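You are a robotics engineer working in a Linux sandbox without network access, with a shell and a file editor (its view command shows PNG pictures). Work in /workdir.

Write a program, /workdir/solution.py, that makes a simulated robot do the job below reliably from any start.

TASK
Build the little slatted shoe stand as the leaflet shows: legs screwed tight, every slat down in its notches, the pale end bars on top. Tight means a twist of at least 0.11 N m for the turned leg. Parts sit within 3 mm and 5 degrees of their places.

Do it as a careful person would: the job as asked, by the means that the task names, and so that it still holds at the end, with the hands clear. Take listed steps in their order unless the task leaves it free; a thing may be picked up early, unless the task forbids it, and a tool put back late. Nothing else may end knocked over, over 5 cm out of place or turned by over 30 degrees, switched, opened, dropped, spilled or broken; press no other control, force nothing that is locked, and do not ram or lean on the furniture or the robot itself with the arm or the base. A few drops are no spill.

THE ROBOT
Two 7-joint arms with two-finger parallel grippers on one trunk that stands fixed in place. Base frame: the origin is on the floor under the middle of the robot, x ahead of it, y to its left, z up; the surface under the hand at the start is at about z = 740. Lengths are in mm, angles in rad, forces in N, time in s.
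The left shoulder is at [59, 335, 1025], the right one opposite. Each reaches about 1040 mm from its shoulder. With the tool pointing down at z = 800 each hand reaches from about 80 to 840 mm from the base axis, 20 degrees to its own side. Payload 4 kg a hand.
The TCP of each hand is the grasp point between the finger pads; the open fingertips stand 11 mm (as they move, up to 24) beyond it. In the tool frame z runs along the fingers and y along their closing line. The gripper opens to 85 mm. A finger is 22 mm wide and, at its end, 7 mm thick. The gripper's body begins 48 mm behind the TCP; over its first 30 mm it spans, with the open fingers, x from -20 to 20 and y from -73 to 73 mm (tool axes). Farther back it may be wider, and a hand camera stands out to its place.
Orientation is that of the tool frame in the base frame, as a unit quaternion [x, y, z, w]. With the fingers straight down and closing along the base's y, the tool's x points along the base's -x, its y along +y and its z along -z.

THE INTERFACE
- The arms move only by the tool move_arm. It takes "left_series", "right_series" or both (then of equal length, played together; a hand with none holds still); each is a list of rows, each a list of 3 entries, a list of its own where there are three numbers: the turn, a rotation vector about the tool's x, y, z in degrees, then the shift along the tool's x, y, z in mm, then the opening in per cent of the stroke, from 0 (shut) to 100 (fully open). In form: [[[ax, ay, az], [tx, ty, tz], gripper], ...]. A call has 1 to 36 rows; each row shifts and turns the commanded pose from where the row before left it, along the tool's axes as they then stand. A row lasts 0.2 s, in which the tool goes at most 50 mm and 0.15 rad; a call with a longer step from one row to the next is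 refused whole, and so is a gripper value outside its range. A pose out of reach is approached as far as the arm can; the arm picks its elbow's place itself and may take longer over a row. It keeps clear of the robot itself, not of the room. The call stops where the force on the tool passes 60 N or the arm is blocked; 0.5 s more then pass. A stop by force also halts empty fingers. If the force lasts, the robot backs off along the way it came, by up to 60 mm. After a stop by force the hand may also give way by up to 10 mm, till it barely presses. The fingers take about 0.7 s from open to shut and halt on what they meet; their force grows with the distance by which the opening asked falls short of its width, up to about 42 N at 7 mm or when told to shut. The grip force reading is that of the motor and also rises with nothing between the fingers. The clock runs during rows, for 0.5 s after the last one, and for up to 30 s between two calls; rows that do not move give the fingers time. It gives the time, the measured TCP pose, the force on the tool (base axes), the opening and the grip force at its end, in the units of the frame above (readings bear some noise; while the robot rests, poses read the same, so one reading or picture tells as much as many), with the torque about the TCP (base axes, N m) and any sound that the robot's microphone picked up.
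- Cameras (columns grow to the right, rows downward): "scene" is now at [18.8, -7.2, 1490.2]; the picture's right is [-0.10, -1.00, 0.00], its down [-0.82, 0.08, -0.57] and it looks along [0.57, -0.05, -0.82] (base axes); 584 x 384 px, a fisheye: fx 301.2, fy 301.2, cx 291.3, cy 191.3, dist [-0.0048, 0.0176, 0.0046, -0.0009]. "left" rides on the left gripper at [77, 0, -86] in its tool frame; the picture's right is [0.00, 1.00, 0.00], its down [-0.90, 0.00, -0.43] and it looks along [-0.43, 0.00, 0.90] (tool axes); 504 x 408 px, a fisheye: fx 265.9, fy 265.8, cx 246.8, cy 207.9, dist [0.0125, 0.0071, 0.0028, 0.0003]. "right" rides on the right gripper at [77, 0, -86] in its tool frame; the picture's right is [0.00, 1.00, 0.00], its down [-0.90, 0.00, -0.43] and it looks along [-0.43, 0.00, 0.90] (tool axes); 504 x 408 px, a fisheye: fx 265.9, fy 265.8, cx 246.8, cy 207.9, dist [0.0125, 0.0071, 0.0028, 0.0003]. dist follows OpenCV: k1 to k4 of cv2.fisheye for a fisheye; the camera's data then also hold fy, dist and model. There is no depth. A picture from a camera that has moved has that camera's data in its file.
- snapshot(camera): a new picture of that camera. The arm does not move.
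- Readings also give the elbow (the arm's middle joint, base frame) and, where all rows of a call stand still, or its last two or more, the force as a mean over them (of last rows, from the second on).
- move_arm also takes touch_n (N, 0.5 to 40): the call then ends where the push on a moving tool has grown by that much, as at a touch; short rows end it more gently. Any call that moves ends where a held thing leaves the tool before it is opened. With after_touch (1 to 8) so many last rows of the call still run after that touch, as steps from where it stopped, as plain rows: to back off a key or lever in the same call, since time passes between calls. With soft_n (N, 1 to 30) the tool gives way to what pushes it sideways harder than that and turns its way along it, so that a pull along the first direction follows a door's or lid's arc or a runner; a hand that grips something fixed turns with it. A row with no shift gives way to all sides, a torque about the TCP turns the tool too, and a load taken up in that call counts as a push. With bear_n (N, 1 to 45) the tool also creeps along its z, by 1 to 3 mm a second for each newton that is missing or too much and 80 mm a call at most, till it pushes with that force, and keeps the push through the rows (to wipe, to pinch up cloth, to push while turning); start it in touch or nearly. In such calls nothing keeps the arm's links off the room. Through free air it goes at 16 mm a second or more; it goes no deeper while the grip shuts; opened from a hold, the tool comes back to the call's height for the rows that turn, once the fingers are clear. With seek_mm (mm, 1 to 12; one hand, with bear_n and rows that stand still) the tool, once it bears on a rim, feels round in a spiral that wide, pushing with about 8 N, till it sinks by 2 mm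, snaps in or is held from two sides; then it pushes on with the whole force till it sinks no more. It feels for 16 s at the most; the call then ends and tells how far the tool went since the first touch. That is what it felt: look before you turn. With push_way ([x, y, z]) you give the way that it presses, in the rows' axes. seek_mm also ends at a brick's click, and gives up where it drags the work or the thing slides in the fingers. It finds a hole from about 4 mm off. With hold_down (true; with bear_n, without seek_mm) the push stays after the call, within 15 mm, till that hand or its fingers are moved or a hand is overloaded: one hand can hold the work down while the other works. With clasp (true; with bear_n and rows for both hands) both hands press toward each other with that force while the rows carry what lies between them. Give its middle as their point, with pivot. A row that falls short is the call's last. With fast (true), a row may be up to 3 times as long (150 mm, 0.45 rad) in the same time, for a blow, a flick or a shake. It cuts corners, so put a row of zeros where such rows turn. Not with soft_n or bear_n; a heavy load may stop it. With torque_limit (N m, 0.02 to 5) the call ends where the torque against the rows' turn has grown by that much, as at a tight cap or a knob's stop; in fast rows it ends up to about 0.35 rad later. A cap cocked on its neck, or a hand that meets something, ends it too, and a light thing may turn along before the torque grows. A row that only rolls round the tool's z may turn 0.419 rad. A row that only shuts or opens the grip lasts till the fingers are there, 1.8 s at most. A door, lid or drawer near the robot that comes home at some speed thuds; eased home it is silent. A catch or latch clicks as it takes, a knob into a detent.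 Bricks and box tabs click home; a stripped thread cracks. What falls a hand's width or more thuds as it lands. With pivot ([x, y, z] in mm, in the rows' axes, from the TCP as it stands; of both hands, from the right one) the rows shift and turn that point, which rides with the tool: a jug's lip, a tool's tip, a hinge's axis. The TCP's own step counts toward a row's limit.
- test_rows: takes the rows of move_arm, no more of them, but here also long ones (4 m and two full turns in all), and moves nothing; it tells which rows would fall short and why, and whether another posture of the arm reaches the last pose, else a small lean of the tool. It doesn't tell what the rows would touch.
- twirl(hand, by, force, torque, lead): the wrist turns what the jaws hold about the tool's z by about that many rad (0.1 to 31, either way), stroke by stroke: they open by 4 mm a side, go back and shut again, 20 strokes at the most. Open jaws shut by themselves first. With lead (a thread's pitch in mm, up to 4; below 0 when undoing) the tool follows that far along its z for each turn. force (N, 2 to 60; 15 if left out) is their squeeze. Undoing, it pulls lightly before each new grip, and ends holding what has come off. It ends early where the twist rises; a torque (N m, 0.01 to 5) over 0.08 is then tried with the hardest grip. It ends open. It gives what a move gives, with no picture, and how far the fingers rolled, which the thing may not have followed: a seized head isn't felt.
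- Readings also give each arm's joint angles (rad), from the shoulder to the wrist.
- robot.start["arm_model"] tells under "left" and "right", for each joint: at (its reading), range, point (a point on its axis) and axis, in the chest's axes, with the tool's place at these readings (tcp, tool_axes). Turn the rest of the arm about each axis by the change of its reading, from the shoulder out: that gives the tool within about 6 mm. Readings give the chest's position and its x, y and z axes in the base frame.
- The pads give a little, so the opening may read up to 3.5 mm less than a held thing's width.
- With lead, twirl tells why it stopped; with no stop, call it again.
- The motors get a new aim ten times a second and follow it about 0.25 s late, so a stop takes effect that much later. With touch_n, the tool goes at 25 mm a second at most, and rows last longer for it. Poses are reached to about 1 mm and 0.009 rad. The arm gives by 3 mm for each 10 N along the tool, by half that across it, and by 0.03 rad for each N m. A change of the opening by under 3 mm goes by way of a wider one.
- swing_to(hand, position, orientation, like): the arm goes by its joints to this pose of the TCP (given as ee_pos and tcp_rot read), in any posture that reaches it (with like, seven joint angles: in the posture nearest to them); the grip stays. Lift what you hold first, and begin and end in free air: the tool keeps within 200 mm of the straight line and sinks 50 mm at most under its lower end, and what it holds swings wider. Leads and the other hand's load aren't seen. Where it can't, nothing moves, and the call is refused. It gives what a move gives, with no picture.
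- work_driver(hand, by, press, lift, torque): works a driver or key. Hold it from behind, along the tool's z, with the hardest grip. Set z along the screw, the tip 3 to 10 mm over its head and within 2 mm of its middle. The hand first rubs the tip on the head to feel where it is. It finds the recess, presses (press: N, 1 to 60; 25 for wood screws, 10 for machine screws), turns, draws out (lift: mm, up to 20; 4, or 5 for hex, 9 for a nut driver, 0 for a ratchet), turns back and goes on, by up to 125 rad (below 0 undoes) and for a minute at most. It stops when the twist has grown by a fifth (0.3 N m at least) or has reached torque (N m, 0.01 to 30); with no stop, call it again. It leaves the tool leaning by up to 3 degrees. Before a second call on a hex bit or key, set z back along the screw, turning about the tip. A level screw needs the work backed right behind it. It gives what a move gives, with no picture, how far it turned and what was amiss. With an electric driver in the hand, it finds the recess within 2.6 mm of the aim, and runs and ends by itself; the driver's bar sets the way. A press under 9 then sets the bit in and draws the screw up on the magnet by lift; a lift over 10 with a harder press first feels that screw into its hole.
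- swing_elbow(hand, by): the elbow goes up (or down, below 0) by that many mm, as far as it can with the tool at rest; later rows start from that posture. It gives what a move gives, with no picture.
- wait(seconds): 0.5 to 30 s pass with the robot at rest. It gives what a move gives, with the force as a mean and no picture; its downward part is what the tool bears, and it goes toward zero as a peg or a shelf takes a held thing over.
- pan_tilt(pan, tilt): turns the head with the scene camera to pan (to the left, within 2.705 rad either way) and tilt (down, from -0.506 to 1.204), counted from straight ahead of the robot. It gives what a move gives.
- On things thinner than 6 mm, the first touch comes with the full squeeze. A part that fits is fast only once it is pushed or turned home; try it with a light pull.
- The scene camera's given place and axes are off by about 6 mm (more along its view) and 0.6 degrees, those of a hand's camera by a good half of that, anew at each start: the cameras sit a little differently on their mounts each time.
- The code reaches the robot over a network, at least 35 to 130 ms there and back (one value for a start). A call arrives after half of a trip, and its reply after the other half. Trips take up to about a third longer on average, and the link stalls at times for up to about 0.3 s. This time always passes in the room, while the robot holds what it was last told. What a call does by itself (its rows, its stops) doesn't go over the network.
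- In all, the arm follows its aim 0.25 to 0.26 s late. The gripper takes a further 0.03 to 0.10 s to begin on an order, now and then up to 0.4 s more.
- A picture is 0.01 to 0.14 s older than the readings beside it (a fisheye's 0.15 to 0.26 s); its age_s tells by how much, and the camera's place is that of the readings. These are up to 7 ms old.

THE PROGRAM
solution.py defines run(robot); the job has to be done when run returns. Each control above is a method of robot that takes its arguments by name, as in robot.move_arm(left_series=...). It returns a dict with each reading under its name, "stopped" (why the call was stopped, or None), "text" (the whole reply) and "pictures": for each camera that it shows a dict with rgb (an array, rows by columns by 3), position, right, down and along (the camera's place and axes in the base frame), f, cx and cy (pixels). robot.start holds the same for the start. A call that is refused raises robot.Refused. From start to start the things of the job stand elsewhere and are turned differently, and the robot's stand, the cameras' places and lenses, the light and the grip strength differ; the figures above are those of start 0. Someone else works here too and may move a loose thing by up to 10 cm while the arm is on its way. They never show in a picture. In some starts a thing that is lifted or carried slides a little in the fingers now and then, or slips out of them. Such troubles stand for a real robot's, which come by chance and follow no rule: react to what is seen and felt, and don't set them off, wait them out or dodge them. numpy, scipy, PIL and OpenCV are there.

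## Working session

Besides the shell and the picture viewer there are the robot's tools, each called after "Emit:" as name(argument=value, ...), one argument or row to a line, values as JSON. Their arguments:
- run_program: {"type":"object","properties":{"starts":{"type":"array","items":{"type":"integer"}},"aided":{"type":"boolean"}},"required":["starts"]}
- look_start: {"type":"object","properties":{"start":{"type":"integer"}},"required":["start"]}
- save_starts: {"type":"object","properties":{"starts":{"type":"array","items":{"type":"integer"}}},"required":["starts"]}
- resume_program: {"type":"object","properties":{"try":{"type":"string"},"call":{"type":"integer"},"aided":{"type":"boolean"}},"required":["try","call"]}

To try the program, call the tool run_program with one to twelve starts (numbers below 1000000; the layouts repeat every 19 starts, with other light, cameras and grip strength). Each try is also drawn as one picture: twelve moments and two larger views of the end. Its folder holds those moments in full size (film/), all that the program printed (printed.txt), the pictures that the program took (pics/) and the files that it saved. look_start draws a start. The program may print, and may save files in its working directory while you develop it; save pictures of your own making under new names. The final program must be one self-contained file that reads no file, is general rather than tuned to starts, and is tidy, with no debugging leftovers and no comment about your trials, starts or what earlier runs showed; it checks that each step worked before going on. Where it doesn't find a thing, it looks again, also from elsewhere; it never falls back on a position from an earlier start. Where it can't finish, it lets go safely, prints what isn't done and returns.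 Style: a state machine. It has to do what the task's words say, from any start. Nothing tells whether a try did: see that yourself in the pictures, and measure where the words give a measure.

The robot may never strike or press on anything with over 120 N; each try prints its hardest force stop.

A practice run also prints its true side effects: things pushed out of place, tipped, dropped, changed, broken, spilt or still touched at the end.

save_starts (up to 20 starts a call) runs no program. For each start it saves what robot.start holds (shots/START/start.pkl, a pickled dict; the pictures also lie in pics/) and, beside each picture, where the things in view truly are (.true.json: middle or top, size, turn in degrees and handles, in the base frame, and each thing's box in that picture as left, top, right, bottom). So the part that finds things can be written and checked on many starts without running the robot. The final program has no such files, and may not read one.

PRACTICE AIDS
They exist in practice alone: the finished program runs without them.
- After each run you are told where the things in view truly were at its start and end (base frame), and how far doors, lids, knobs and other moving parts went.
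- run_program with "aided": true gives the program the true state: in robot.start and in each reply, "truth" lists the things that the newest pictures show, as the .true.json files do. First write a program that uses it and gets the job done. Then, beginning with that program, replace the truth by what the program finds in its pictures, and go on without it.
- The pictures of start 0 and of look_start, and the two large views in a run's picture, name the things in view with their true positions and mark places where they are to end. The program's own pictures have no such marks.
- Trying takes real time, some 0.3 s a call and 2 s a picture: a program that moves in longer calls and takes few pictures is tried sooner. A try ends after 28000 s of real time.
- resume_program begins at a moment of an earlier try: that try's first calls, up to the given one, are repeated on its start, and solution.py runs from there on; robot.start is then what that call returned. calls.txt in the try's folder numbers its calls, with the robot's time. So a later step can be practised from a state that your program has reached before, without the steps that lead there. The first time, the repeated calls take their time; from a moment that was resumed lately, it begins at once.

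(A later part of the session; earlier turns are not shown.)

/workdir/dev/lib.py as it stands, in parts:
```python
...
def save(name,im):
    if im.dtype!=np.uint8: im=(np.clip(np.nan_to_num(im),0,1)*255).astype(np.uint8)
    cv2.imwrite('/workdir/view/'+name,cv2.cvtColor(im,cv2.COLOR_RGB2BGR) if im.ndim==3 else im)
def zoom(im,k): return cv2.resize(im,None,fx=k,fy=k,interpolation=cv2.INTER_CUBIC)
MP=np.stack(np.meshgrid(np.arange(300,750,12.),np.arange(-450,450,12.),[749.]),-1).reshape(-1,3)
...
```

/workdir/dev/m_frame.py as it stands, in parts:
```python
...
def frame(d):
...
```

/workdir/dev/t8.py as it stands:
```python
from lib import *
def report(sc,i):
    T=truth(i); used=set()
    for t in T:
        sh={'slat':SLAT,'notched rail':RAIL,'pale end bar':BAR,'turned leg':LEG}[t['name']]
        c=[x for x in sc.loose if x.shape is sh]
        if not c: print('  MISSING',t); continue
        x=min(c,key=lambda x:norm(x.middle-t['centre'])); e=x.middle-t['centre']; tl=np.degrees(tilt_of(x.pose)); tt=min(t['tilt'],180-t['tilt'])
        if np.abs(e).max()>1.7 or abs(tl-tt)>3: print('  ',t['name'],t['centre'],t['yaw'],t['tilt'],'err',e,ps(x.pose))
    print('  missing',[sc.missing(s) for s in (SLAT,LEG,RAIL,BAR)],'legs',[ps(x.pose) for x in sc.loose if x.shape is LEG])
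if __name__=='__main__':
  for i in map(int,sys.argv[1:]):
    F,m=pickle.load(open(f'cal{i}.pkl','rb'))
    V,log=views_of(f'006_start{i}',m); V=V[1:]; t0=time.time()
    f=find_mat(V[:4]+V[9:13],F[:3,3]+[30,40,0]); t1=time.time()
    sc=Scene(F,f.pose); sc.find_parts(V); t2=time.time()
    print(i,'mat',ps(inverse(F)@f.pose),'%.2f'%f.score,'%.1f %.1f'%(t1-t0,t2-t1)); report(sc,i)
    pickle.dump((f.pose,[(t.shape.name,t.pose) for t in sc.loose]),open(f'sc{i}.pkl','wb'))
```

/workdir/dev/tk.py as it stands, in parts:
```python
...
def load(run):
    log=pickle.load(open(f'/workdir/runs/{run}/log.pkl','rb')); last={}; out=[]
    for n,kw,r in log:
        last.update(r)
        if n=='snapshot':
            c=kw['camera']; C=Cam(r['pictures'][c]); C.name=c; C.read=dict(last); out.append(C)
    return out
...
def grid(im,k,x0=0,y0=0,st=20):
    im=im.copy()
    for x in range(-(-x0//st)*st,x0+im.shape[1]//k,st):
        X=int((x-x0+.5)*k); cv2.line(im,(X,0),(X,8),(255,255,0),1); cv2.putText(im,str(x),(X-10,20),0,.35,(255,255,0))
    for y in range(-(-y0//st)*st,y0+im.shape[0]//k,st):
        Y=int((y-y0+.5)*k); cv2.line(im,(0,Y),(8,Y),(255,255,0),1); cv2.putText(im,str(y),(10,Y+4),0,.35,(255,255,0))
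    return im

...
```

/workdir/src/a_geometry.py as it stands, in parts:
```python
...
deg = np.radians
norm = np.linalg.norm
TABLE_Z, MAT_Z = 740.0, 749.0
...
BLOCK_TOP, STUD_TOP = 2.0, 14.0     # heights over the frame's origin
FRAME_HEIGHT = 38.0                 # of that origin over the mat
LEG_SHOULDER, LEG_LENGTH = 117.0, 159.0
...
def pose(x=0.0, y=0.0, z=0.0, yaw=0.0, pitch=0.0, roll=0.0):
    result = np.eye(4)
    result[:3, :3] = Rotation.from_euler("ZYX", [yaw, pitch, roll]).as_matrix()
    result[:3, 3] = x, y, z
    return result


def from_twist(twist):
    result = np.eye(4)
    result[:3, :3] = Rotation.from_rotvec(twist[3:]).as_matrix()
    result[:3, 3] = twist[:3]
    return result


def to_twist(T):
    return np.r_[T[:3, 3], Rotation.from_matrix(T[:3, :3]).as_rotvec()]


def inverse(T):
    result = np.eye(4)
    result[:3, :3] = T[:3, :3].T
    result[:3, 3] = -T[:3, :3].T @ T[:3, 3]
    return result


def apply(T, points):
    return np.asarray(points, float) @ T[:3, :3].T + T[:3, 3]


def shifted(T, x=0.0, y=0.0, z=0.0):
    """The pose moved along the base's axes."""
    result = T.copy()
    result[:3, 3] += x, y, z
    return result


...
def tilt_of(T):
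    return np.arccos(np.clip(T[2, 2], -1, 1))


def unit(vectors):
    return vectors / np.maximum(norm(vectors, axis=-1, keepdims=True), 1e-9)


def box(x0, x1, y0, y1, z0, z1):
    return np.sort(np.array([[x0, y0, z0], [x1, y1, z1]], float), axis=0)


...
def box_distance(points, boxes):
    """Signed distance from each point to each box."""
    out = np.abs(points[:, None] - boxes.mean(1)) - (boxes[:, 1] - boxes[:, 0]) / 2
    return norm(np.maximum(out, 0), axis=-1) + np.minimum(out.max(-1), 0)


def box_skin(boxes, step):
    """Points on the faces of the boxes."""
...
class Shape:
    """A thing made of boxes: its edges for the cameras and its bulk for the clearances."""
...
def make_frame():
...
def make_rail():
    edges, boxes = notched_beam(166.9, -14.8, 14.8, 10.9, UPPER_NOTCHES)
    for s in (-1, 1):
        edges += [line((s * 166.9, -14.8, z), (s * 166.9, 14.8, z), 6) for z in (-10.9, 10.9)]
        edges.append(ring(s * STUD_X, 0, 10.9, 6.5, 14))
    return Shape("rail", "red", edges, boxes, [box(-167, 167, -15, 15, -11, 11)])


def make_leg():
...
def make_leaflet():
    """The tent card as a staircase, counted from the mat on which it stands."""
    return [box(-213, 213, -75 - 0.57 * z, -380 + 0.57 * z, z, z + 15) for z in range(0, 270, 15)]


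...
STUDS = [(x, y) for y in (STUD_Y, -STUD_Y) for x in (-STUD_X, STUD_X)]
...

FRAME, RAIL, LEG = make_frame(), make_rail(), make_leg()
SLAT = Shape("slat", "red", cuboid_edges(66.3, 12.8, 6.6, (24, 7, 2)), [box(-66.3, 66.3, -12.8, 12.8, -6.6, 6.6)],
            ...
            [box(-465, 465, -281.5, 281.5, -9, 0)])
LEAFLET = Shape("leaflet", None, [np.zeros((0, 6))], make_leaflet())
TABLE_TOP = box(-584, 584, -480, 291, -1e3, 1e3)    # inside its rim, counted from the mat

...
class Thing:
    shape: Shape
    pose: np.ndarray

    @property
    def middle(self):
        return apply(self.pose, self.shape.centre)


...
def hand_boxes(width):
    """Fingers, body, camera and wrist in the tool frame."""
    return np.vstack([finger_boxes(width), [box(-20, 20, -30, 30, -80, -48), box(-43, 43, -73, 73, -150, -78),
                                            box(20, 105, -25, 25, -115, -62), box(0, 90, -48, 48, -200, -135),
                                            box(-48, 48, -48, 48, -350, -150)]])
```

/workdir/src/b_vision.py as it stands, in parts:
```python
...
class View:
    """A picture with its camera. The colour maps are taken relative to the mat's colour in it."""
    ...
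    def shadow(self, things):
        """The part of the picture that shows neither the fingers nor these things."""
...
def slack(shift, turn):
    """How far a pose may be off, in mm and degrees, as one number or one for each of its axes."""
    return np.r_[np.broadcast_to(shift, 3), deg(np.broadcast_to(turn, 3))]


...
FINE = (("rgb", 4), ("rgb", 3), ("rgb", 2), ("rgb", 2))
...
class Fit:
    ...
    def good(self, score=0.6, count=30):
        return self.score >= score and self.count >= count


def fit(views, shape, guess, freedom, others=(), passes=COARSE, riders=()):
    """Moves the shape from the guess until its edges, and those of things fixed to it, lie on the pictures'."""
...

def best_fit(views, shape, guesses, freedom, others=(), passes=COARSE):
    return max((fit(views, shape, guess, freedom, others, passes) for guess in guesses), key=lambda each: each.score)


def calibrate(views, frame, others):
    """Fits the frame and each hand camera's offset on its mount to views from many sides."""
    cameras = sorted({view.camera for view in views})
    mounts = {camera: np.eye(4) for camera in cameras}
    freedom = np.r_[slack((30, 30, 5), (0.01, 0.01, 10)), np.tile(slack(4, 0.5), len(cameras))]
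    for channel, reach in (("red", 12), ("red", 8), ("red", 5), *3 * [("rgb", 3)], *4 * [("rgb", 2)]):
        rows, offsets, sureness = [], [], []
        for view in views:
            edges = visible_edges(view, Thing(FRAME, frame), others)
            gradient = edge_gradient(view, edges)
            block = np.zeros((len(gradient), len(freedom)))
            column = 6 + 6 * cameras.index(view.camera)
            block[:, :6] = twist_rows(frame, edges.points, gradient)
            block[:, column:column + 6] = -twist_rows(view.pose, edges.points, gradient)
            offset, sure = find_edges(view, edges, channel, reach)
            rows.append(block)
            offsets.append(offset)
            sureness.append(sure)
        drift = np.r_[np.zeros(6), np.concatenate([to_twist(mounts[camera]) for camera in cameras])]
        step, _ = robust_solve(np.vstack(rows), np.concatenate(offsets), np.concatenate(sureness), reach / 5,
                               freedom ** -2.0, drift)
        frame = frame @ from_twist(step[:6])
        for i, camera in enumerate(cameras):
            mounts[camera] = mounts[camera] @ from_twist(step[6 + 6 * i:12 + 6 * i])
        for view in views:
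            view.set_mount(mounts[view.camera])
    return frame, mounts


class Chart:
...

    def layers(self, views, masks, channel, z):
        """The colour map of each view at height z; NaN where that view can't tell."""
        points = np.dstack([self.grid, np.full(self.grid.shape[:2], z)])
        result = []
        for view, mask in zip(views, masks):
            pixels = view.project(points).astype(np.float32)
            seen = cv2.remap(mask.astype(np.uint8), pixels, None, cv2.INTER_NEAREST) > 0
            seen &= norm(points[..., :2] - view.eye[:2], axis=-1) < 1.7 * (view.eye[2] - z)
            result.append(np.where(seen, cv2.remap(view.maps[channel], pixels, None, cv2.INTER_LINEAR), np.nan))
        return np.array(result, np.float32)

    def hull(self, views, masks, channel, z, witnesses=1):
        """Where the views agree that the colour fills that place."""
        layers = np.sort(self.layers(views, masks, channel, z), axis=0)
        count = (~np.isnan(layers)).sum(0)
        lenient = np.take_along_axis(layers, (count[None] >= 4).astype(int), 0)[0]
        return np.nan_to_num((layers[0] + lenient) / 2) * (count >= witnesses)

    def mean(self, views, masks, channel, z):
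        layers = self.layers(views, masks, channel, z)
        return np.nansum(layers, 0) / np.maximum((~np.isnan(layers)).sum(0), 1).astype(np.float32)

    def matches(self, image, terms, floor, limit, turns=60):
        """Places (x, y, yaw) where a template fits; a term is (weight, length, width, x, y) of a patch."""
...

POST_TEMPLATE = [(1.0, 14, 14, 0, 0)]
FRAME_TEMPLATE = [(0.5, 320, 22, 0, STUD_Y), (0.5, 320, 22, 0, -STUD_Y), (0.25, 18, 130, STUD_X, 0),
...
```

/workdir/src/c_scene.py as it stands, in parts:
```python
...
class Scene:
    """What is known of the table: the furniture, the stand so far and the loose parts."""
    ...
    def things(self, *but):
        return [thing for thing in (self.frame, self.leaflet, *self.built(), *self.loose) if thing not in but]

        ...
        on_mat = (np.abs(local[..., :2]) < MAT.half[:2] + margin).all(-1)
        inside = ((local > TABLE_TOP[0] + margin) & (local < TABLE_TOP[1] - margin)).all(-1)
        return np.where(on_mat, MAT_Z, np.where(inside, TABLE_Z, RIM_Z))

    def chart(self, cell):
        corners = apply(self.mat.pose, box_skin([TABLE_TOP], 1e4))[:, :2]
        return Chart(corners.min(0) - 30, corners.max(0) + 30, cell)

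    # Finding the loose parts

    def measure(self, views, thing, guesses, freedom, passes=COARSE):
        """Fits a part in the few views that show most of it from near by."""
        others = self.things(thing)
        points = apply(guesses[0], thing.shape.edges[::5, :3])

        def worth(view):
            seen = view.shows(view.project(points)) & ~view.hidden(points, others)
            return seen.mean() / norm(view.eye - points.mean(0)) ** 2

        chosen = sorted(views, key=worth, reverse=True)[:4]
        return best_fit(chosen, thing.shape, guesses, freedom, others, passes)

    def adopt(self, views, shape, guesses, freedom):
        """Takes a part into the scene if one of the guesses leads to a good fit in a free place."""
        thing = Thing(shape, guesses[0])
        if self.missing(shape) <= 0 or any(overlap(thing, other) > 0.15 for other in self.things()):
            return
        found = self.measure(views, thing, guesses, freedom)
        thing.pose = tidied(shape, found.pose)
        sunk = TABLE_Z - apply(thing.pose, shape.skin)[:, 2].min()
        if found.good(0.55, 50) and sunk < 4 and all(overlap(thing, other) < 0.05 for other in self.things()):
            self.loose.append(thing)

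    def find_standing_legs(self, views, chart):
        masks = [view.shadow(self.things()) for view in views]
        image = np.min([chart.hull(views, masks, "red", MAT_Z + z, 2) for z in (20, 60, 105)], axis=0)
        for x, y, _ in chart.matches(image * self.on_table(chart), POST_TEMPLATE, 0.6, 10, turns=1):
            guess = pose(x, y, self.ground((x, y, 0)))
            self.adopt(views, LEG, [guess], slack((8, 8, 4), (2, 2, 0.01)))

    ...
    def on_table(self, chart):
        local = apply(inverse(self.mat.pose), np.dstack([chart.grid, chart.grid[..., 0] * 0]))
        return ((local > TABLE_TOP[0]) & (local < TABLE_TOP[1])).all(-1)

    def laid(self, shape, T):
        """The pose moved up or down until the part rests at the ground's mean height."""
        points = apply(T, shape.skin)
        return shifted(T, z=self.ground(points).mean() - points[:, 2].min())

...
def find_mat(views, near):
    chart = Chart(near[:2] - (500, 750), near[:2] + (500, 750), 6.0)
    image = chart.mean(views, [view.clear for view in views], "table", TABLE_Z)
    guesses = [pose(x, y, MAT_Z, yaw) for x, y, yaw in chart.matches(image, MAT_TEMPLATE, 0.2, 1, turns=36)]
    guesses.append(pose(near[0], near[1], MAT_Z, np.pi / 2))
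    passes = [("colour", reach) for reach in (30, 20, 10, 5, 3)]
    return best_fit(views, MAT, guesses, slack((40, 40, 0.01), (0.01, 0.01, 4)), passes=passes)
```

View /workdir/view/m.png

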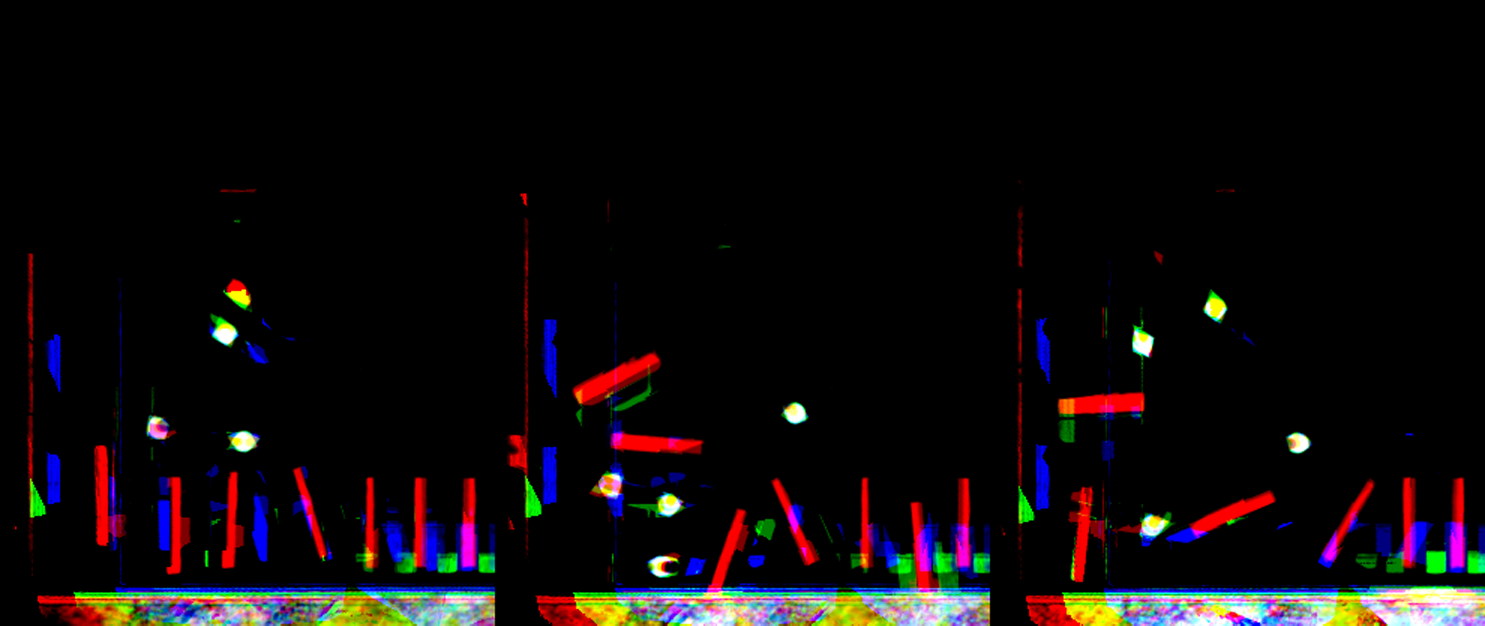

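```bash
cd /workdir && python - <<'EOF'
p='src/c_scene.py'; s=open(p).read()
s=s.replace('''        image = np.min([chart.hull(views, masks, "red", MAT_Z + z, 2) for z in (20, 60, 105)], axis=0)
        for x, y, _ in chart.matches(image * self.on_table(chart), POST_TEMPLATE, 0.6, 10, turns=1):
''','''        image = np.mean([chart.hull(views, masks, "red", MAT_Z + z, 2) for z in (30, 50, 70, 90)], axis=0)
        for x, y, _ in chart.matches(image * self.on_table(chart), POST_TEMPLATE, 0.3, 14, turns=1):
''')
s=s.replace('''        chosen = sorted(views, key=worth, reverse=True)[:4]
        return best_fit(chosen, thing.shape, guesses, freedom, others, passes)
''','''        chosen = sorted(views, key=worth, reverse=True)[:4]
        fits = [fit(chosen, thing.shape, guess, freedom, others, passes) for guess in guesses]
        top = max(each.score for each in fits)
        return max((self.rested(chosen, thing.shape, each, others) for each in fits if each.score >= top - 0.1),
                   key=lambda each: each.score)

    def rested(self, views, shape, found, others):
        """Fits again with the part resting on the ground, if it is near it, and level where that is even."""
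        T = found.pose
        points = apply(T, shape.skin)
        ground = self.ground(points, 0.0)
        if not found.good(0.4) or abs((points[:, 2] - ground).min()) > 5:
            return found
        up = np.eye(3)[np.abs(T[2, :3]).argmax()] * np.sign(T[2, :3])
        turn = deg(np.full(3, 1.0))
        if np.ptp(ground) == 0 and T[2, :3] @ up > np.cos(deg(14)):
            T, turn = T @ from_twist(np.r_[0, 0, 0, np.cross(up, T[2, :3])]), deg(0.05 + 2 * np.abs(up))
        T = shifted(T, z=(ground - apply(T, shape.skin)[:, 2]).max())
        return fit(views, shape, T, np.r_[2.05 - 2 * np.abs(up), turn], others, FINE[1:])
''')
open(p,'w').write(s)
p='src/b_vision.py'; s=open(p).read()
s=s.replace("POST_TEMPLATE = [(1.0, 14, 14, 0, 0)]","POST_TEMPLATE = [(1.4, 24, 24, 0, 0), (-1.4, 60, 60, 0, 0)]")
i=s.index('def best_fit'); j=s.index('def calibrate(')
s=s[:i]+s[j:]
open(p,'w').write(s)
p='src/c_scene.py'; s=open(p).read()
s=s.replace('''    return best_fit(views, MAT, guesses, slack((40, 40, 0.01), (0.01, 0.01, 4)), passes=passes)''','''    fits = [fit(views, MAT, guess, slack((40, 40, 0.01), (0.01, 0.01, 4)), passes=passes) for guess in guesses]
    return max(fits, key=lambda each: each.score)''')
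open(p,'w').write(s)
EOF
cd dev; export OMP_NUM_THREADS=1; (python t8.py 0 5 8 > o1.txt 2>&1 &  python t8.py 11 14 15 > o2.txt 2>&1; wait); cat o1.txt o2.txt
cat > t10.py <<'EOF'
from lib import *
log=pickle.load(open('/workdir/runs/006_start0/log.pkl','rb')); pic=[r for n,k,r in log if n=='snapshot'][1]['pictures']['right']
def tool(x,y,z,yaw,lean=0,roll=0): return pose(x,y,z,deg(yaw))@pose(pitch=np.pi)@pose(pitch=deg(lean),roll=deg(roll))
def fake(T):
    p=dict(pic); R=T[:3,:3]; p.update(position=apply(T,(77,0,-86)),right=R@[0,1,0],down=R@[-.902,0,-.431],along=R@[-.431,0,.902]); return View(p,'x',np.eye(4),MP,T,85)
ims=[]
for name,P in dict(old=[(-155,430,0),(15,430,0),(15,170,0),(-155,170,0)],new=[(-150,170,0),(15,170,0),(50,330,90),(30,440,180),(-150,470,180)],new2=[(-150,170,0),(15,170,0),(60,300,90),(-130,330,90),(10,480,180),(-170,400,200)]).items():
    V=[fake(tool(617+x,s*y,1000,s*a)) for s in(1,-1) for x,y,a in P]
    sc=Scene(pose(617,0,786,np.pi/2),pose(627,0,749,np.pi/2)); ch=sc.chart(4.); M=[v.shadow(sc.things()) for v in V]
    ims.append(np.hstack([cv2.applyColorMap((np.minimum((~np.isnan(ch.layers(V,M,'red',z))).sum(0),4)*60).astype(np.uint8),cv2.COLORMAP_VIRIDIS)[::-1,::-1,::-1] for z in (755,830)]))
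save('m.png',zoom(np.vstack(ims),1.5))
EOF
python t10.py
```

```text
0 mat 0.2 -10.0 -36.5 | 0.0 -0.0 0.0 0.59 0.5 34.3
   notched rail [546.0, -516.0, 758.0] 31.0 4 err [ 0.14 -0.04  2.84] 546.1 -516.0 760.8 | 30.3 -0.5 1.2
  missing [0, 0, 0, 0] legs ['693.4 296.9 749.0 | 0.0 -0.0 -0.0', '549.6 272.8 749.0 | 0.0 -0.0 0.0', '567.3 387.9 749.0 | -0.0 -0.0 -0.0', '751.3 282.6 749.0 | 0.0 -0.0 -0.0']
5 mat -0.3 -9.9 -36.2 | 0.1 0.0 -0.0 0.62 0.5 28.9
   pale end bar [571.0, -304.0, 755.0] 0.0 0 err [-1.04  1.72  0.46] 570.0 -302.3 755.5 | -0.1 -0.0 -0.0
   slat [392.0, 461.0, 751.0] -90.0 24 err [0.2  0.26 0.8 ] 392.2 461.3 751.8 | -0.2 0.9 -20.7
  missing [0, 0, 0, 0] legs ['661.3 411.7 749.0 | 0.0 -0.0 -0.0', '510.7 268.3 749.0 | 0.0 -0.0 0.0', '549.0 370.7 749.0 | 0.0 -0.0 -0.0', '686.0 350.5 749.0 | 0.0 -0.0 -0.0']
8 mat -0.5 -9.4 -35.9 | -0.0 0.0 -0.0 0.51 0.3 26.2
   slat [692.0, 388.0, 756.0] -152.0 0 err [-1.72 -1.61  0.47] 690.3 386.4 756.5 | 117.4 0.7 -3.0
   slat [448.0, 240.0, 756.0] 72.0 0 err [-1.05 -2.2   0.89] 447.0 237.8 756.9 | 162.7 -1.7 -0.2
   slat [597.0, 334.0, 756.0] 175.0 0 err [-1.05 -2.51  0.57] 596.0 331.5 756.6 | 84.6 0.8 -1.9
  missing [0, 0, 0, 0] legs ['513.1 315.4 749.0 | -0.0 -0.0 -0.0', '634.8 146.4 749.0 | -0.0 -0.0 -0.0', '431.2 326.2 749.0 | 0.0 0.0 0.0', '540.0 392.3 749.0 | 0.0 -0.0 -0.2']
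11 mat -0.7 -9.6 -36.8 | -0.1 0.0 0.0 0.51 0.4 32.2
   slat [304.0, 408.0, 754.0] 112.0 12 err [-0.68 -1.96  0.49] 303.3 406.0 754.5 | 21.2 4.9 -10.3
  missing [0, 0, 0, 0] legs ['425.3 380.4 749.0 | -0.0 -0.0 -0.0', '522.2 381.6 749.0 | 0.0 0.0 -0.0', '624.2 286.1 749.0 | 0.0 -0.0 -0.0', '629.1 340.9 749.0 | 0.0 -0.0 -0.0']
14 mat 0.4 -9.9 -36.4 | -0.0 -0.0 -0.0 0.54 0.5 31.3
   slat [388.0, -78.0, 756.0] -90.0 0 err [-2.62 -0.53 -3.1 ] 385.4 -78.5 752.9 | 0.0 1.0 5.2
   slat [487.0, -525.0, 756.0] 90.0 0 err [-1.02 -0.62  0.46] 486.0 -525.6 756.5 | 0.3 0.2 -4.2
   turned leg [442.0, 387.0, 828.0] -91.0 0 err [-1.75 -0.08  0.52] 440.4 386.9 749.0 | -0.0 -0.1 -0.0
  missing [0, 0, 0, 0] legs ['687.4 335.2 749.0 | 0.0 0.0 -0.0', '440.4 386.9 749.0 | -0.0 -0.1 -0.0', '581.1 164.9 749.0 | 0.0 0.0 -0.0', '440.0 479.2 740.0 | 0.0 -0.0 -0.0']
15 mat -1.0 -9.8 -36.3 | -0.1 0.0 -0.0 0.54 0.4 28.6
   notched rail [451.0, -473.0, 757.0] -158.0 4 err [-1.95  0.57  0.27] 449.1 -472.4 757.3 | -158.3 1.8 -2.9
   slat [237.0, 62.0, 752.0] 180.0 31 err [-0.67  0.21  3.27] 236.3 62.2 755.3 | 90.0 0.1 -25.5
   slat [338.0, -110.0, 756.0] -90.0 0 err [-1.86  0.77 -0.  ] 336.1 -109.2 756.0 | -0.3 -0.0 0.0
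  missing [0, 0, 0, 0] legs ['578.1 443.0 749.0 | -0.0 -0.0 -0.0', '625.0 346.0 749.0 | 0.0 -0.0 -0.0', '334.5 430.0 749.0 | -0.0 0.0 -0.0', '445.2 235.8 749.0 | -0.0 -0.0 -0.0']
```

View /workdir/view/m.png

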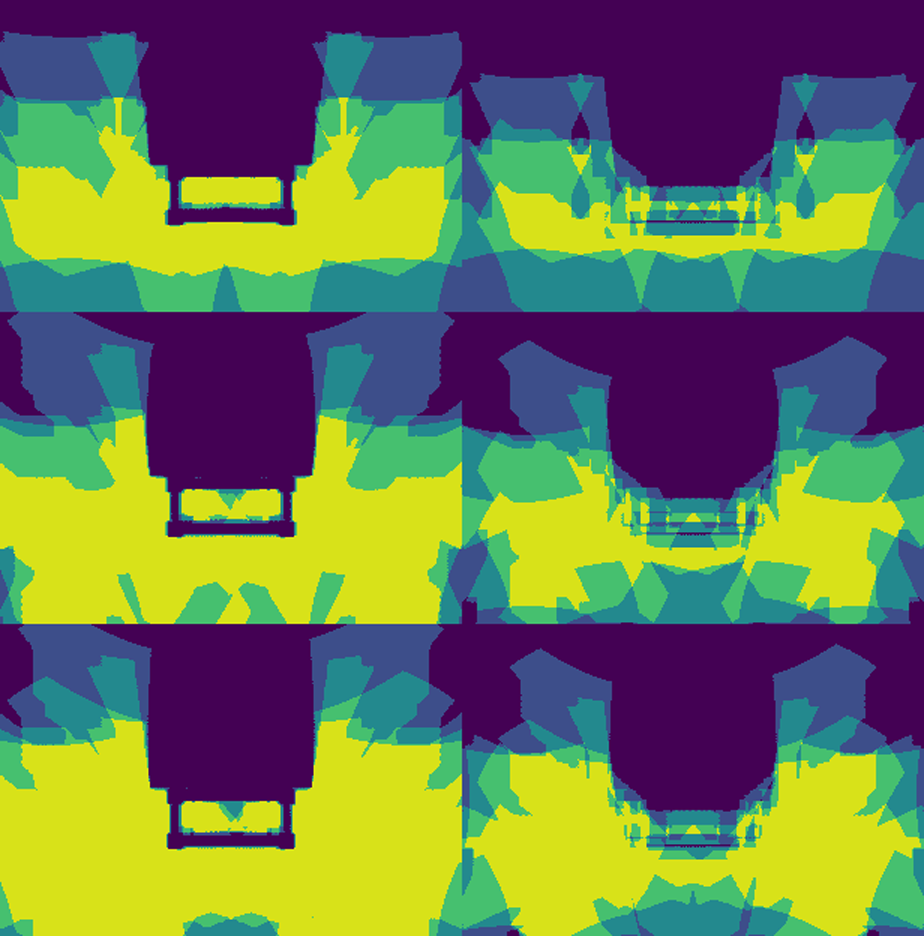

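```bash
cd /workdir && python - <<'EOF'
p='src/c_scene.py'; s=open(p).read()
i=s.index('    def rested('); j=s.index('    def adopt(')
s=s[:i]+'''    def rested(self, views, shape, found, others):
        """Fits again with the part flat on the ground, if it lies nearly so where the ground is even."""
        T = found.pose
        points = apply(T, shape.skin)
        ground = self.ground(points, -2.0)
        axis = np.eye(3)[np.abs(T[2, :3]).argmax()]
        up = axis * np.sign(T[2, :3])
        if not found.good(0.4) or np.ptp(ground) > 0 or points[:, 2].min() > ground[0] + 5 or T[2, :3] @ up < 0.97:
            return found
        T = self.laid(shape, T @ from_twist(np.r_[0, 0, 0, np.cross(up, T[2, :3])]), -2.0)
        return fit(views, shape, T, slack(2.05 - 2 * axis, 0.05 + 2 * axis), others, FINE)

'''+s[j:]
s=s.replace('''    def laid(self, shape, T):''','''    def laid(self, shape, T, margin=2.0):''').replace("self.ground(points).mean() -","self.ground(points, margin).mean() -")
s=s.replace('''    # Finding the loose parts
''','''    def cloud(self, but, near, radius):
        """The points on all things that lie within the radius of a place."""
        clouds = [apply(thing.pose, thing.shape.skin) for thing in self.things(but)
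                  if norm(thing.middle - near) < radius + norm(thing.shape.half)]
        points = np.vstack([np.zeros((0, 3)), *clouds])
        return points[norm(points - near, axis=1) < radius]

    def heights(self, chart, things, margin):
        """A map of the things' heights, spread by the margin."""
        image = np.zeros(chart.grid.shape[:2], np.float32)
        for thing in things:
            points = apply(thing.pose, thing.shape.skin)
            np.maximum.at(image, chart.cells(points), points[:, 2])
        size = 2 * int(np.ceil(margin / chart.cell)) + 1
        return cv2.dilate(image, cv2.getStructuringElement(cv2.MORPH_ELLIPSE, (size, size)))

    # Finding the loose parts
''')
open(p,'w').write(s)
p='src/b_vision.py'; s=open(p).read()
s=s.replace('''    def layers(self''','''    def cells(self, points):
        index = np.clip(np.round((points[:, :2] - self.low) / self.cell), 0, np.array(self.grid.shape[:2]) - 1)
        return tuple(index.astype(int).T)

    def layers(self''')
s=s.replace('''    freedom = np.r_[slack((30, 30, 5), (0.01, 0.01, 10)),''','''    freedom = np.r_[slack((30, 30, 0.01), (0.01, 0.01, 10)),''')
open(p,'w').write(s)
p='src/a_geometry.py'; s=open(p).read()
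s=s.replace("FRAME_HEIGHT = 38.0 ","FRAME_HEIGHT = 37.0 ")
s=s.replace('''    return [box(-213, 213, -75 - 0.57 * z, -380 + 0.57 * z, z, z + 15) for z in range(0, 270, 15)]
''','''    steps = [box(-213, 213, -76 - 0.57 * z, -380 + 0.57 * z, z, z + 15) for z in range(0, 270, 15)]
    card = Shape("leaflet", None, [np.zeros((0, 6))], steps)
    card.skin = np.array([(x, y, step[1, 2]) for step in steps for y in step[:, 1] for x in np.linspace(-213, 213, 43)])
    return card
''')
s=s.replace('''LEAFLET = Shape("leaflet", None, [np.zeros((0, 6))], make_leaflet())
''','').replace("FRAME, RAIL, LEG = make_frame(), make_rail(), make_leg()","FRAME, RAIL, LEG, LEAFLET = make_frame(), make_rail(), make_leg(), make_leaflet()")
s=s.replace('''    shape: Shape
    pose: np.ndarray

''','''    shape: Shape
    pose: np.ndarray
    failures: int = 0

''')
open(p,'w').write(s)
EOF
cat > src/d_arm.py <<'EOF'
# ------------------------------------------------------------------------------------------- arms

STROKE = 85.0
WRIST_LENGTH = 309.5        # from the wrist's centre to the TCP
FULL_REACH = 730.0          # from the shoulder to the wrist's centre
EASY_REACH = 712.0
DOWN = pose(pitch=np.pi)
MAT_AREA = np.stack(np.meshgrid(np.arange(280, 800, 12.0), np.arange(-450, 450, 12.0), [MAT_Z]), -1).reshape(-1, 3)


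class Mishap(Exception):
    """A step did not go as planned."""


class Dropped(Mishap):
    """The part left the fingers."""


def pointing(x, y, z, yaw, lean=0.0, roll=0.0):
    """A tool pose from angles in degrees; at yaw 0 it points down with its camera toward the robot."""
    return pose(x, y, z, deg(yaw)) @ DOWN @ pose(pitch=deg(lean), roll=deg(roll))


class Link:
    """The robot with its latest readings."""

    def __init__(self, robot):
        self.robot, self.readings = robot, dict(robot.start)
        self.mounts = {}

    def call(self, name, **arguments):
        try:
            reply = getattr(self.robot, name)(**arguments)
        except self.robot.Refused as refusal:
            raise Mishap(f"{name} was refused: {refusal}")
        self.readings.update(reply)
        return reply

    def view(self, camera, tool=None, width=None):
        picture = self.call("snapshot", camera=camera)["pictures"][camera]
        return View(picture, camera, self.mounts.get(camera, np.eye(4)), MAT_AREA, tool, width)


class Arm:
    """One arm: its readings, the pose that it was last told (aim) and the part in its fingers."""

    def __init__(self, link, name):
        self.link, self.name = link, name
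        self.side = 1 if name == "left" else -1
        shoulder = link.readings["arm_model"][name]["point"][1]
        self.shoulder = link.readings["chest position"] + np.array(shoulder) @ link.readings["chest axes"]
        self.opening = STROKE
        self.held = None        # a Thing whose pose is counted from the tool
        self.held_width = 0.0
        self.take_bearings()

    def read(self, name):
        return np.array(self.link.readings[f"{self.name}_{name}"], float)

    @property
    def width(self):
        return float(self.read("width"))

    @property
    def tool(self):
        result = pose(*self.read("ee_pos"))
        result[:3, :3] = Rotation.from_quat(self.read("tcp_rot")).as_matrix()
        return result

    def view(self):
        return self.link.view(self.name, self.tool, self.width)

    def take_bearings(self):
        """After a move that the robot ended itself, the aim is known only as well as the tool follows it."""
        self.aim, self.doubt = self.tool, 3.0

    def sharpen_aim(self):
        """At the end of a slow move the tool scatters round the true aim, so each such reading refines it."""
        gain = self.doubt / (self.doubt + 1)
        self.aim = self.aim @ from_twist(gain * to_twist(inverse(self.aim) @ self.tool))
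        self.doubt = (1 - gain) * self.doubt + 0.05

    # Reach

    def stretch(self, tools):
        return norm(tools[..., :3, 3] - WRIST_LENGTH * tools[..., :3, 2] - self.shoulder, axis=-1)

    def bearing(self, tools):
        """About which way the forearm points, seen from above."""
        way = tools[..., :3, 3] - WRIST_LENGTH * tools[..., :3, 2] - self.shoulder
        return np.arctan2(way[..., 1], way[..., 0]) - self.side * deg(10)

    def roll_joint(self, tools):
        """About where the last joint stands at these poses; beyond its stop the elbow has to swing out."""
        yaw = np.arctan2(-tools[..., 1, 0] - tools[..., 0, 1], tools[..., 1, 1] - tools[..., 0, 0])
        return (self.side * (self.bearing(tools) - yaw) + deg(340)) % (2 * np.pi) - deg(160)

    def strain(self, tools):
        """How awkward these poses are for the arm; infinite where it can't take them."""
        stretch, joint = self.stretch(tools), np.degrees(self.roll_joint(tools))
        tilt = np.degrees(np.arccos(np.clip(-tools[..., 2, 2], -1, 1)))
        cost = np.maximum(stretch - 680, 0) / 12 + np.maximum(np.abs(joint) - 150, 0) / 10 + tilt / 12
        possible = (stretch < EASY_REACH + 8) & (stretch > 300) & (tilt < 62) & (joint > -150) & (joint < 190)
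        return np.where(possible, cost, np.inf)

    def within_reach(self, tool):
        """The pose, drawn toward the shoulder if it lies too far out."""
        inward = unit(self.shoulder[:2] - tool[:2, 3])
        while self.stretch(tool) > EASY_REACH:
            tool = shifted(tool, *(4 * inward))
        return tool

    # Motion

    def between(self, start, goal, step, turn):
        """Poses from the start to the goal that turn the way which the last joint allows."""
        def split(tool, joint):
            x, y, z, w = Rotation.from_matrix((tool @ DOWN)[:3, :3]).as_quat()
            expected = self.bearing(tool) + self.side * (np.pi - joint)
            yaw = expected + (2 * np.arctan2(z, w) - expected + np.pi) % (2 * np.pi) - np.pi
            return np.r_[tool[:3, 3], yaw, to_twist(pose(yaw=-yaw) @ tool @ DOWN)[3:]]

        first, last = split(start, self.read("joint angles")[6]), split(goal, self.roll_joint(goal))
        change = last - first
        if norm(to_twist(inverse(start) @ goal)[3:]) < 0.2 and norm(change[:3]) < 120:
            change[3] = (change[3] + np.pi) % (2 * np.pi) - np.pi
        count = int(np.ceil(max(norm(change[:3]) / step, (abs(change[3]) + norm(change[4:])) / turn, 1)))
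        return [pose(*at[:4]) @ from_twist(np.r_[0, 0, 0, at[4:]]) @ DOWN
                for at in first + np.linspace(0, 1, count + 1)[1:, None] * change]

    def rows(self, start, poses):
        twists = [to_twist(inverse(a) @ b) for a, b in zip([start, *poses], poses)]
        return [[np.degrees(each[3:]).tolist(), each[:3].tolist(), 100 * self.opening / STROKE] for each in twists]

    def play(self, poses, **options):
        """Runs through the poses, a row for each; tells whether a touch ended that early."""
        for first in range(0, len(poses), 36):
            start, batch = self.aim, poses[first:first + 36]
            reply = self.link.call("move_arm", **{f"{self.name}_series": self.rows(start, batch)}, **options)
            stopped = reply["stopped"] or ("out of reach" in reply["text"] and "out of reach")
            touched = bool(stopped) and "as much as was asked" in stopped
            self.aim = batch[-1]
            if touched:
                way = unit(batch[-1][:3, 3] - start[:3, 3])
                self.aim = shifted(self.aim, *(way * ((self.tool - self.aim)[:3, 3] @ way)))
            elif stopped:
                self.take_bearings()
            self.check_hold()
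            if touched:
                return True
            if stopped:
                raise Mishap(f"the {self.name} arm: {stopped}")
        return False

    def check_hold(self):
        if self.held and self.width < self.held_width - 7:
            lost, self.held = Thing(self.held.shape, self.tool @ self.held.pose), None
            raise Dropped(f"the {lost.shape.name} slipped out of the {self.name} hand", lost)

    def move(self, *goals, step=40.0):
        """Goes straight from goal to goal and eases into the last."""
        poses = [self.aim]
        for goal in goals:
            if np.abs(goal - poses[-1]).max() > 1e-6:
                change = to_twist(inverse(poses[-1]) @ goal)
                count = int(np.ceil(max(norm(change[:3]) / step, norm(change[3:]) / 0.14)))
                poses += [poses[-1] @ from_twist(change * (i + 1) / count) for i in range(count)]
        if len(poses) > 1:
            back = to_twist(inverse(poses[-1]) @ poses[-2])
            poses[-1:] = [poses[-1] @ from_twist(back * share) for share in (0.45, 0.15, 0.04, 0.0)]
        self.play(poses[1:] or poses)

    def feel(self, goal, force, step=2.0):
        """Goes slowly to the goal; tells whether it touched something on the way."""
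        return self.play(self.between(self.aim, goal, step, 0.02), touch_n=force)

    def grip(self, opening):
        self.opening = min(opening, STROKE)
        self.play([self.aim])


EOF
cat > src/e_planner.py <<'EOF'
# --------------------------------------------------------------------------------------- planning

LOOK_HEIGHT = 70.0      # of the tool over a grasp, for the last look at the part
HOVER = 9.0             # of a part over the rim of its place
TALLEST = MAT_Z + LEG_LENGTH


def grasps_of(thing):
    """Tool poses on a part, counted from the part, with a cost for each."""
    shape, result = thing.shape, []
    if shape is LEG:
        lying = tilt_of(thing.pose) > deg(20)
        for yaw, lean in itertools.product(range(0, 360, 180 if lying else 30), (0, 15, -15, 30, -30, 45, -45, 55, -55)):
            tip = pose(0, 0, LEG_SHOULDER - 10, deg(yaw)) @ DOWN @ pose(pitch=deg(lean))
            result.append((tip @ pose(z=-14 if abs(lean) < 40 else -19), abs(lean) / 15))
    else:
        turn = pose(roll=np.pi / 2 * quarter_turns(thing))
        half = np.abs(turn[:3, :3].T @ shape.half)
        spread = 22.0 if shape is RAIL else 14.0
        for yaw, lean, offset, rise in itertools.product((0, 180), range(-30, 31, 10), range(-3, 4), (0, 2.5, 5)):
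            tip = 3.0 + rise + 11 * np.sin(deg(abs(lean))) - half[2] + (4 if shape is RAIL else 0)
            if tip < half[2] - 3:
                tool = turn @ pose(offset * spread, 0, tip, deg(yaw)) @ DOWN @ pose(pitch=deg(lean)) @ pose(z=-24)
                result.append((tool, abs(lean) / 12 + abs(offset) ** 1.3 * 0.8 + rise / 1.5))
    return np.array([tool for tool, _ in result]), np.array([cost for _, cost in result])


def quarter_turns(thing):
    """How many quarter turns about its length a part is from lying the right way up."""
    return 0 if thing.shape is LEG else int(np.round(np.arctan2(-thing.pose[2, 1], thing.pose[2, 2]) / (np.pi / 2)))


def grip_width(thing):
    return 2 * thing.shape.half[2 if quarter_turns(thing) % 2 else 1]


@dataclass
class Plan:
    arm: Arm
    part: Thing
    grasp: np.ndarray       # the tool's pose, counted from the part
    opening: float
    target: np.ndarray      # the part's pose at its place or at a free spot
    flip: np.ndarray        # which of its like poses the part takes there
    place: Place            # None at a free spot
    cost: float


class Planner:
    """Chooses parts, hands and grasps, and finds ways over the table."""

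    def __init__(self, scene, arms):
        self.scene, self.arms = scene, arms

    def gap(self, tool, width, but=None):
        """The least room that the hand has at this pose."""
        boxes = hand_boxes(width)
        points = apply(inverse(tool), self.scene.cloud(but, apply(tool, (0, 0, -90)), 210))
        skin = apply(tool, box_skin(boxes[:-2], 12.0))
        room = (skin[:, 2] - self.scene.ground(skin)).min() + 1.0
        if len(points) == 0:
            return room
        distances = box_distance(points, boxes)
        distances[:, [2, 3, 6, 7, 8, 9, 10, 11, 12, 13]] -= 3.0     # all but the fingers' ends keep further off
        return min(room, distances.min())

    def opening(self, tool, width, but, spares=(22, 14, 9, 6)):
        """The widest opening that leaves room round the fingers, and its cost."""
        for rank, spare in enumerate(spares):
            if self.gap(tool, width + spare, but) > min(spare / 3, 3.0) and self.gap(tool, width, but) > 2.0:
                return width + spare, 0.7 * rank
        return None, np.inf

    def plan(self, parts, goals, active=None, limit=np.inf):
        """The cheapest way to bring one of the parts to one of the goals, each a pose and its place or None."""
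        options = []
        for part, arm in itertools.product(parts, self.arms):
            grasps, costs = grasps_of(part)
            picks = part.pose @ grasps
            costs = costs + arm.strain(picks) + (arm is not active) + 2.0 * part.failures
            costs[arm.stretch(shifted(picks, z=LOOK_HEIGHT)) > FULL_REACH - 4] = np.inf
            for (target, place), flip in itertools.product(goals, part.shape.flips[:2] if part.shape is not LEG else LEG.flips):
                puts = shifted(target @ flip @ grasps, z=HOVER + (place.depth if place else 0))
                total = (costs + arm.strain(puts) + np.abs(arm.roll_joint(puts) - arm.roll_joint(picks)) / 2
                         + norm(part.middle[:2] - target[:2, 3]) / 150)
                if place and part.shape is LEG:     # it is screwed on with the tool on its axis
                    total[grasps[:, 2, 2] > -0.999] = np.inf
                options += [(total[i], part, arm, i, grasps[i], target, flip, place) for i in np.flatnonzero(total < limit)]
        best, known = None, {}
        for cost, part, arm, index, grasp, target, flip, place in sorted(options, key=lambda option: option[0]):
            if cost >= limit:
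                break
            width = grip_width(part)
            if (part, index) not in known:
                known[part, index] = self.opening(part.pose @ grasp, width, part)
            opening, extra = known[part, index]
            if cost + extra < limit and self.opening(target @ flip @ grasp, width, part, (8,))[0]:
                best, limit = Plan(arm, part, grasp, opening, target, flip, place, cost + extra), cost + extra
        return best

    def free_spots(self, part, near):
        """Poses on the mat with room all round for this part, the nearest to a place first."""
        scene, chart = self.scene, self.scene.chart(5.0)
        taken = scene.heights(chart, scene.things(part), 30.0) > 0
        spots = []
        for x, y, yaw in itertools.product(range(-420, 421, 30), range(-240, 261, 25), (90, 0)):
            spot = scene.laid(part.shape, scene.mat.pose @ pose(x, y, 0, deg(yaw)), np.inf)
            points = apply(spot, part.shape.skin[::3])
            if (yaw or part.shape is not LEG) and not taken[chart.cells(points)].any() \
                    and scene.ground(points, -8.0).min() == MAT_Z:
                spots.append(spot)
        return sorted(spots, key=lambda spot: norm(spot[:2, 3] - near[:2]))

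    def tipped(self, part, spot):
        """The pose at a spot from which a part that lies on its side falls a quarter turn toward upright."""
        turns = quarter_turns(part)
        half = part.shape.half[[2, 1] if turns % 2 else [1, 2]]
        roll = -turns * np.pi / 2 + np.sign(turns) * (np.arctan2(*half) + deg(12))
        return self.scene.laid(part.shape, spot @ pose(roll=roll), np.inf)

    def plan_relay(self, parts, goals, active):
        """Moves a part to a free spot from which it can be brought to one of the goals."""
        middle = np.mean([target[:3, 3] for target, _ in goals], axis=0)
        for part in sorted(parts, key=lambda each: norm(each.middle - middle) + 200 * each.failures):
            near = part.middle if quarter_turns(part) else np.array([middle[0] - 170, middle[1] / 2])
            for spot in self.free_spots(part, near)[:120:2]:
                if quarter_turns(part):
                    found = self.plan([part], [(self.tipped(part, turned), None) for turned in (spot, spot @ pose(yaw=np.pi))], active)
                else:
                    found = self.plan([Thing(part.shape, spot)], goals) and self.plan([part], [(spot, None)], active)
                if found:
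                    return found
        return None

    def frame_shift(self, leeway):
        """The least shift of the frame that brings all studs within easy reach, as far as there is room."""
        scene = self.scene
        tools = np.array([scene.frame.pose @ pose(x, y, BLOCK_TOP + LEG_SHOULDER + 25) @ DOWN for x, y in STUDS])
        points = np.vstack([apply(thing.pose, thing.shape.skin) for thing in (scene.leaflet, *scene.loose)])
        outline = np.array([box(-168, 168, -78, 78, -50, 50)])
        points = points[box_distance(apply(inverse(scene.frame.pose), points), outline)[:, 0] < leeway + 10]

        def gap(shift):
            local = apply(inverse(shifted(scene.frame.pose, *shift)), points)
            return box_distance(local, outline).min(initial=np.inf)

        def cost(shift):
            worst = np.min([arm.stretch(shifted(tools, *shift)) for arm in self.arms], axis=0).max()
            return max(worst - (EASY_REACH - 4), 0) + 0.01 * norm(shift)

        least = min(gap((0, 0)), 8.0)
        shifts = [shift for shift in itertools.product(range(-40, 1, 4), range(-40, 41, 4))
                  if norm(shift) <= leeway and min(gap(shift), gap(np.array(shift) / 2)) >= least]
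        return np.array(min(shifts, key=cost), float)

    def route(self, arm, goal, floor=0.0):
        """Poses that lift the hand and its part over all things and bring it straight down to the goal."""
        scene, chart = self.scene, self.scene.chart(5.0)
        points = box_skin(hand_boxes(max(arm.width, arm.opening))[:-1], 16.0)
        if arm.held:
            points = np.vstack([points, apply(arm.held.pose, arm.held.shape.skin)])
        legs = [thing for thing in scene.loose if thing.shape is LEG]
        straight = [arm.aim, *arm.between(arm.aim, goal, 25.0, 0.13)]
        bow = np.sin(np.linspace(0, np.pi, len(straight)))[:, None] * unit(arm.shoulder[:2] - goal[:2, 3])
        for round_legs, margin, over in ((110, 25, 20), (40, 20, 15), (10, 8, 8)):
            heights = np.maximum(scene.heights(chart, scene.things(), margin), scene.heights(chart, legs, round_legs))
            heights = np.maximum(heights, max(floor, MAT_Z))
            for detour in (0, 80, 160):
                poses = np.array([shifted(tool, *(detour * way)) for tool, way in zip(straight, bow)])
                clouds = [apply(tool, points) for tool in poses]
                z = poses[:, 2, 3] + [max((heights[chart.cells(each)] + over - each[:, 2]).max(), 0) for each in clouds]
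                z = np.max([z, np.r_[z[1:], z[-1]], np.r_[z[0], z[:-1]]], axis=0)
                poses[:, 2, 3] = np.minimum(np.maximum.accumulate(z), np.maximum.accumulate(z[::-1])[::-1])
                if arm.stretch(poses).max() < max(FULL_REACH - 3, arm.stretch(arm.aim) + 1):
                    return [*poses, goal]
        raise Mishap(f"the {arm.name} arm has no free way to its goal")


EOF
python - <<'EOF'
p='/workdir/src/a_geometry.py'; s=open(p).read()
s=s.replace('''    """The pose moved along the base's axes."""
    result = T.copy()
    result[:3, 3] += x, y, z''','''    """The pose, or all these poses, moved along the base's axes."""
    result = T.copy()
    result[..., :3, 3] += x, y, z''')
open(p,'w').write(s)
EOF
```

```text
(no output)
```

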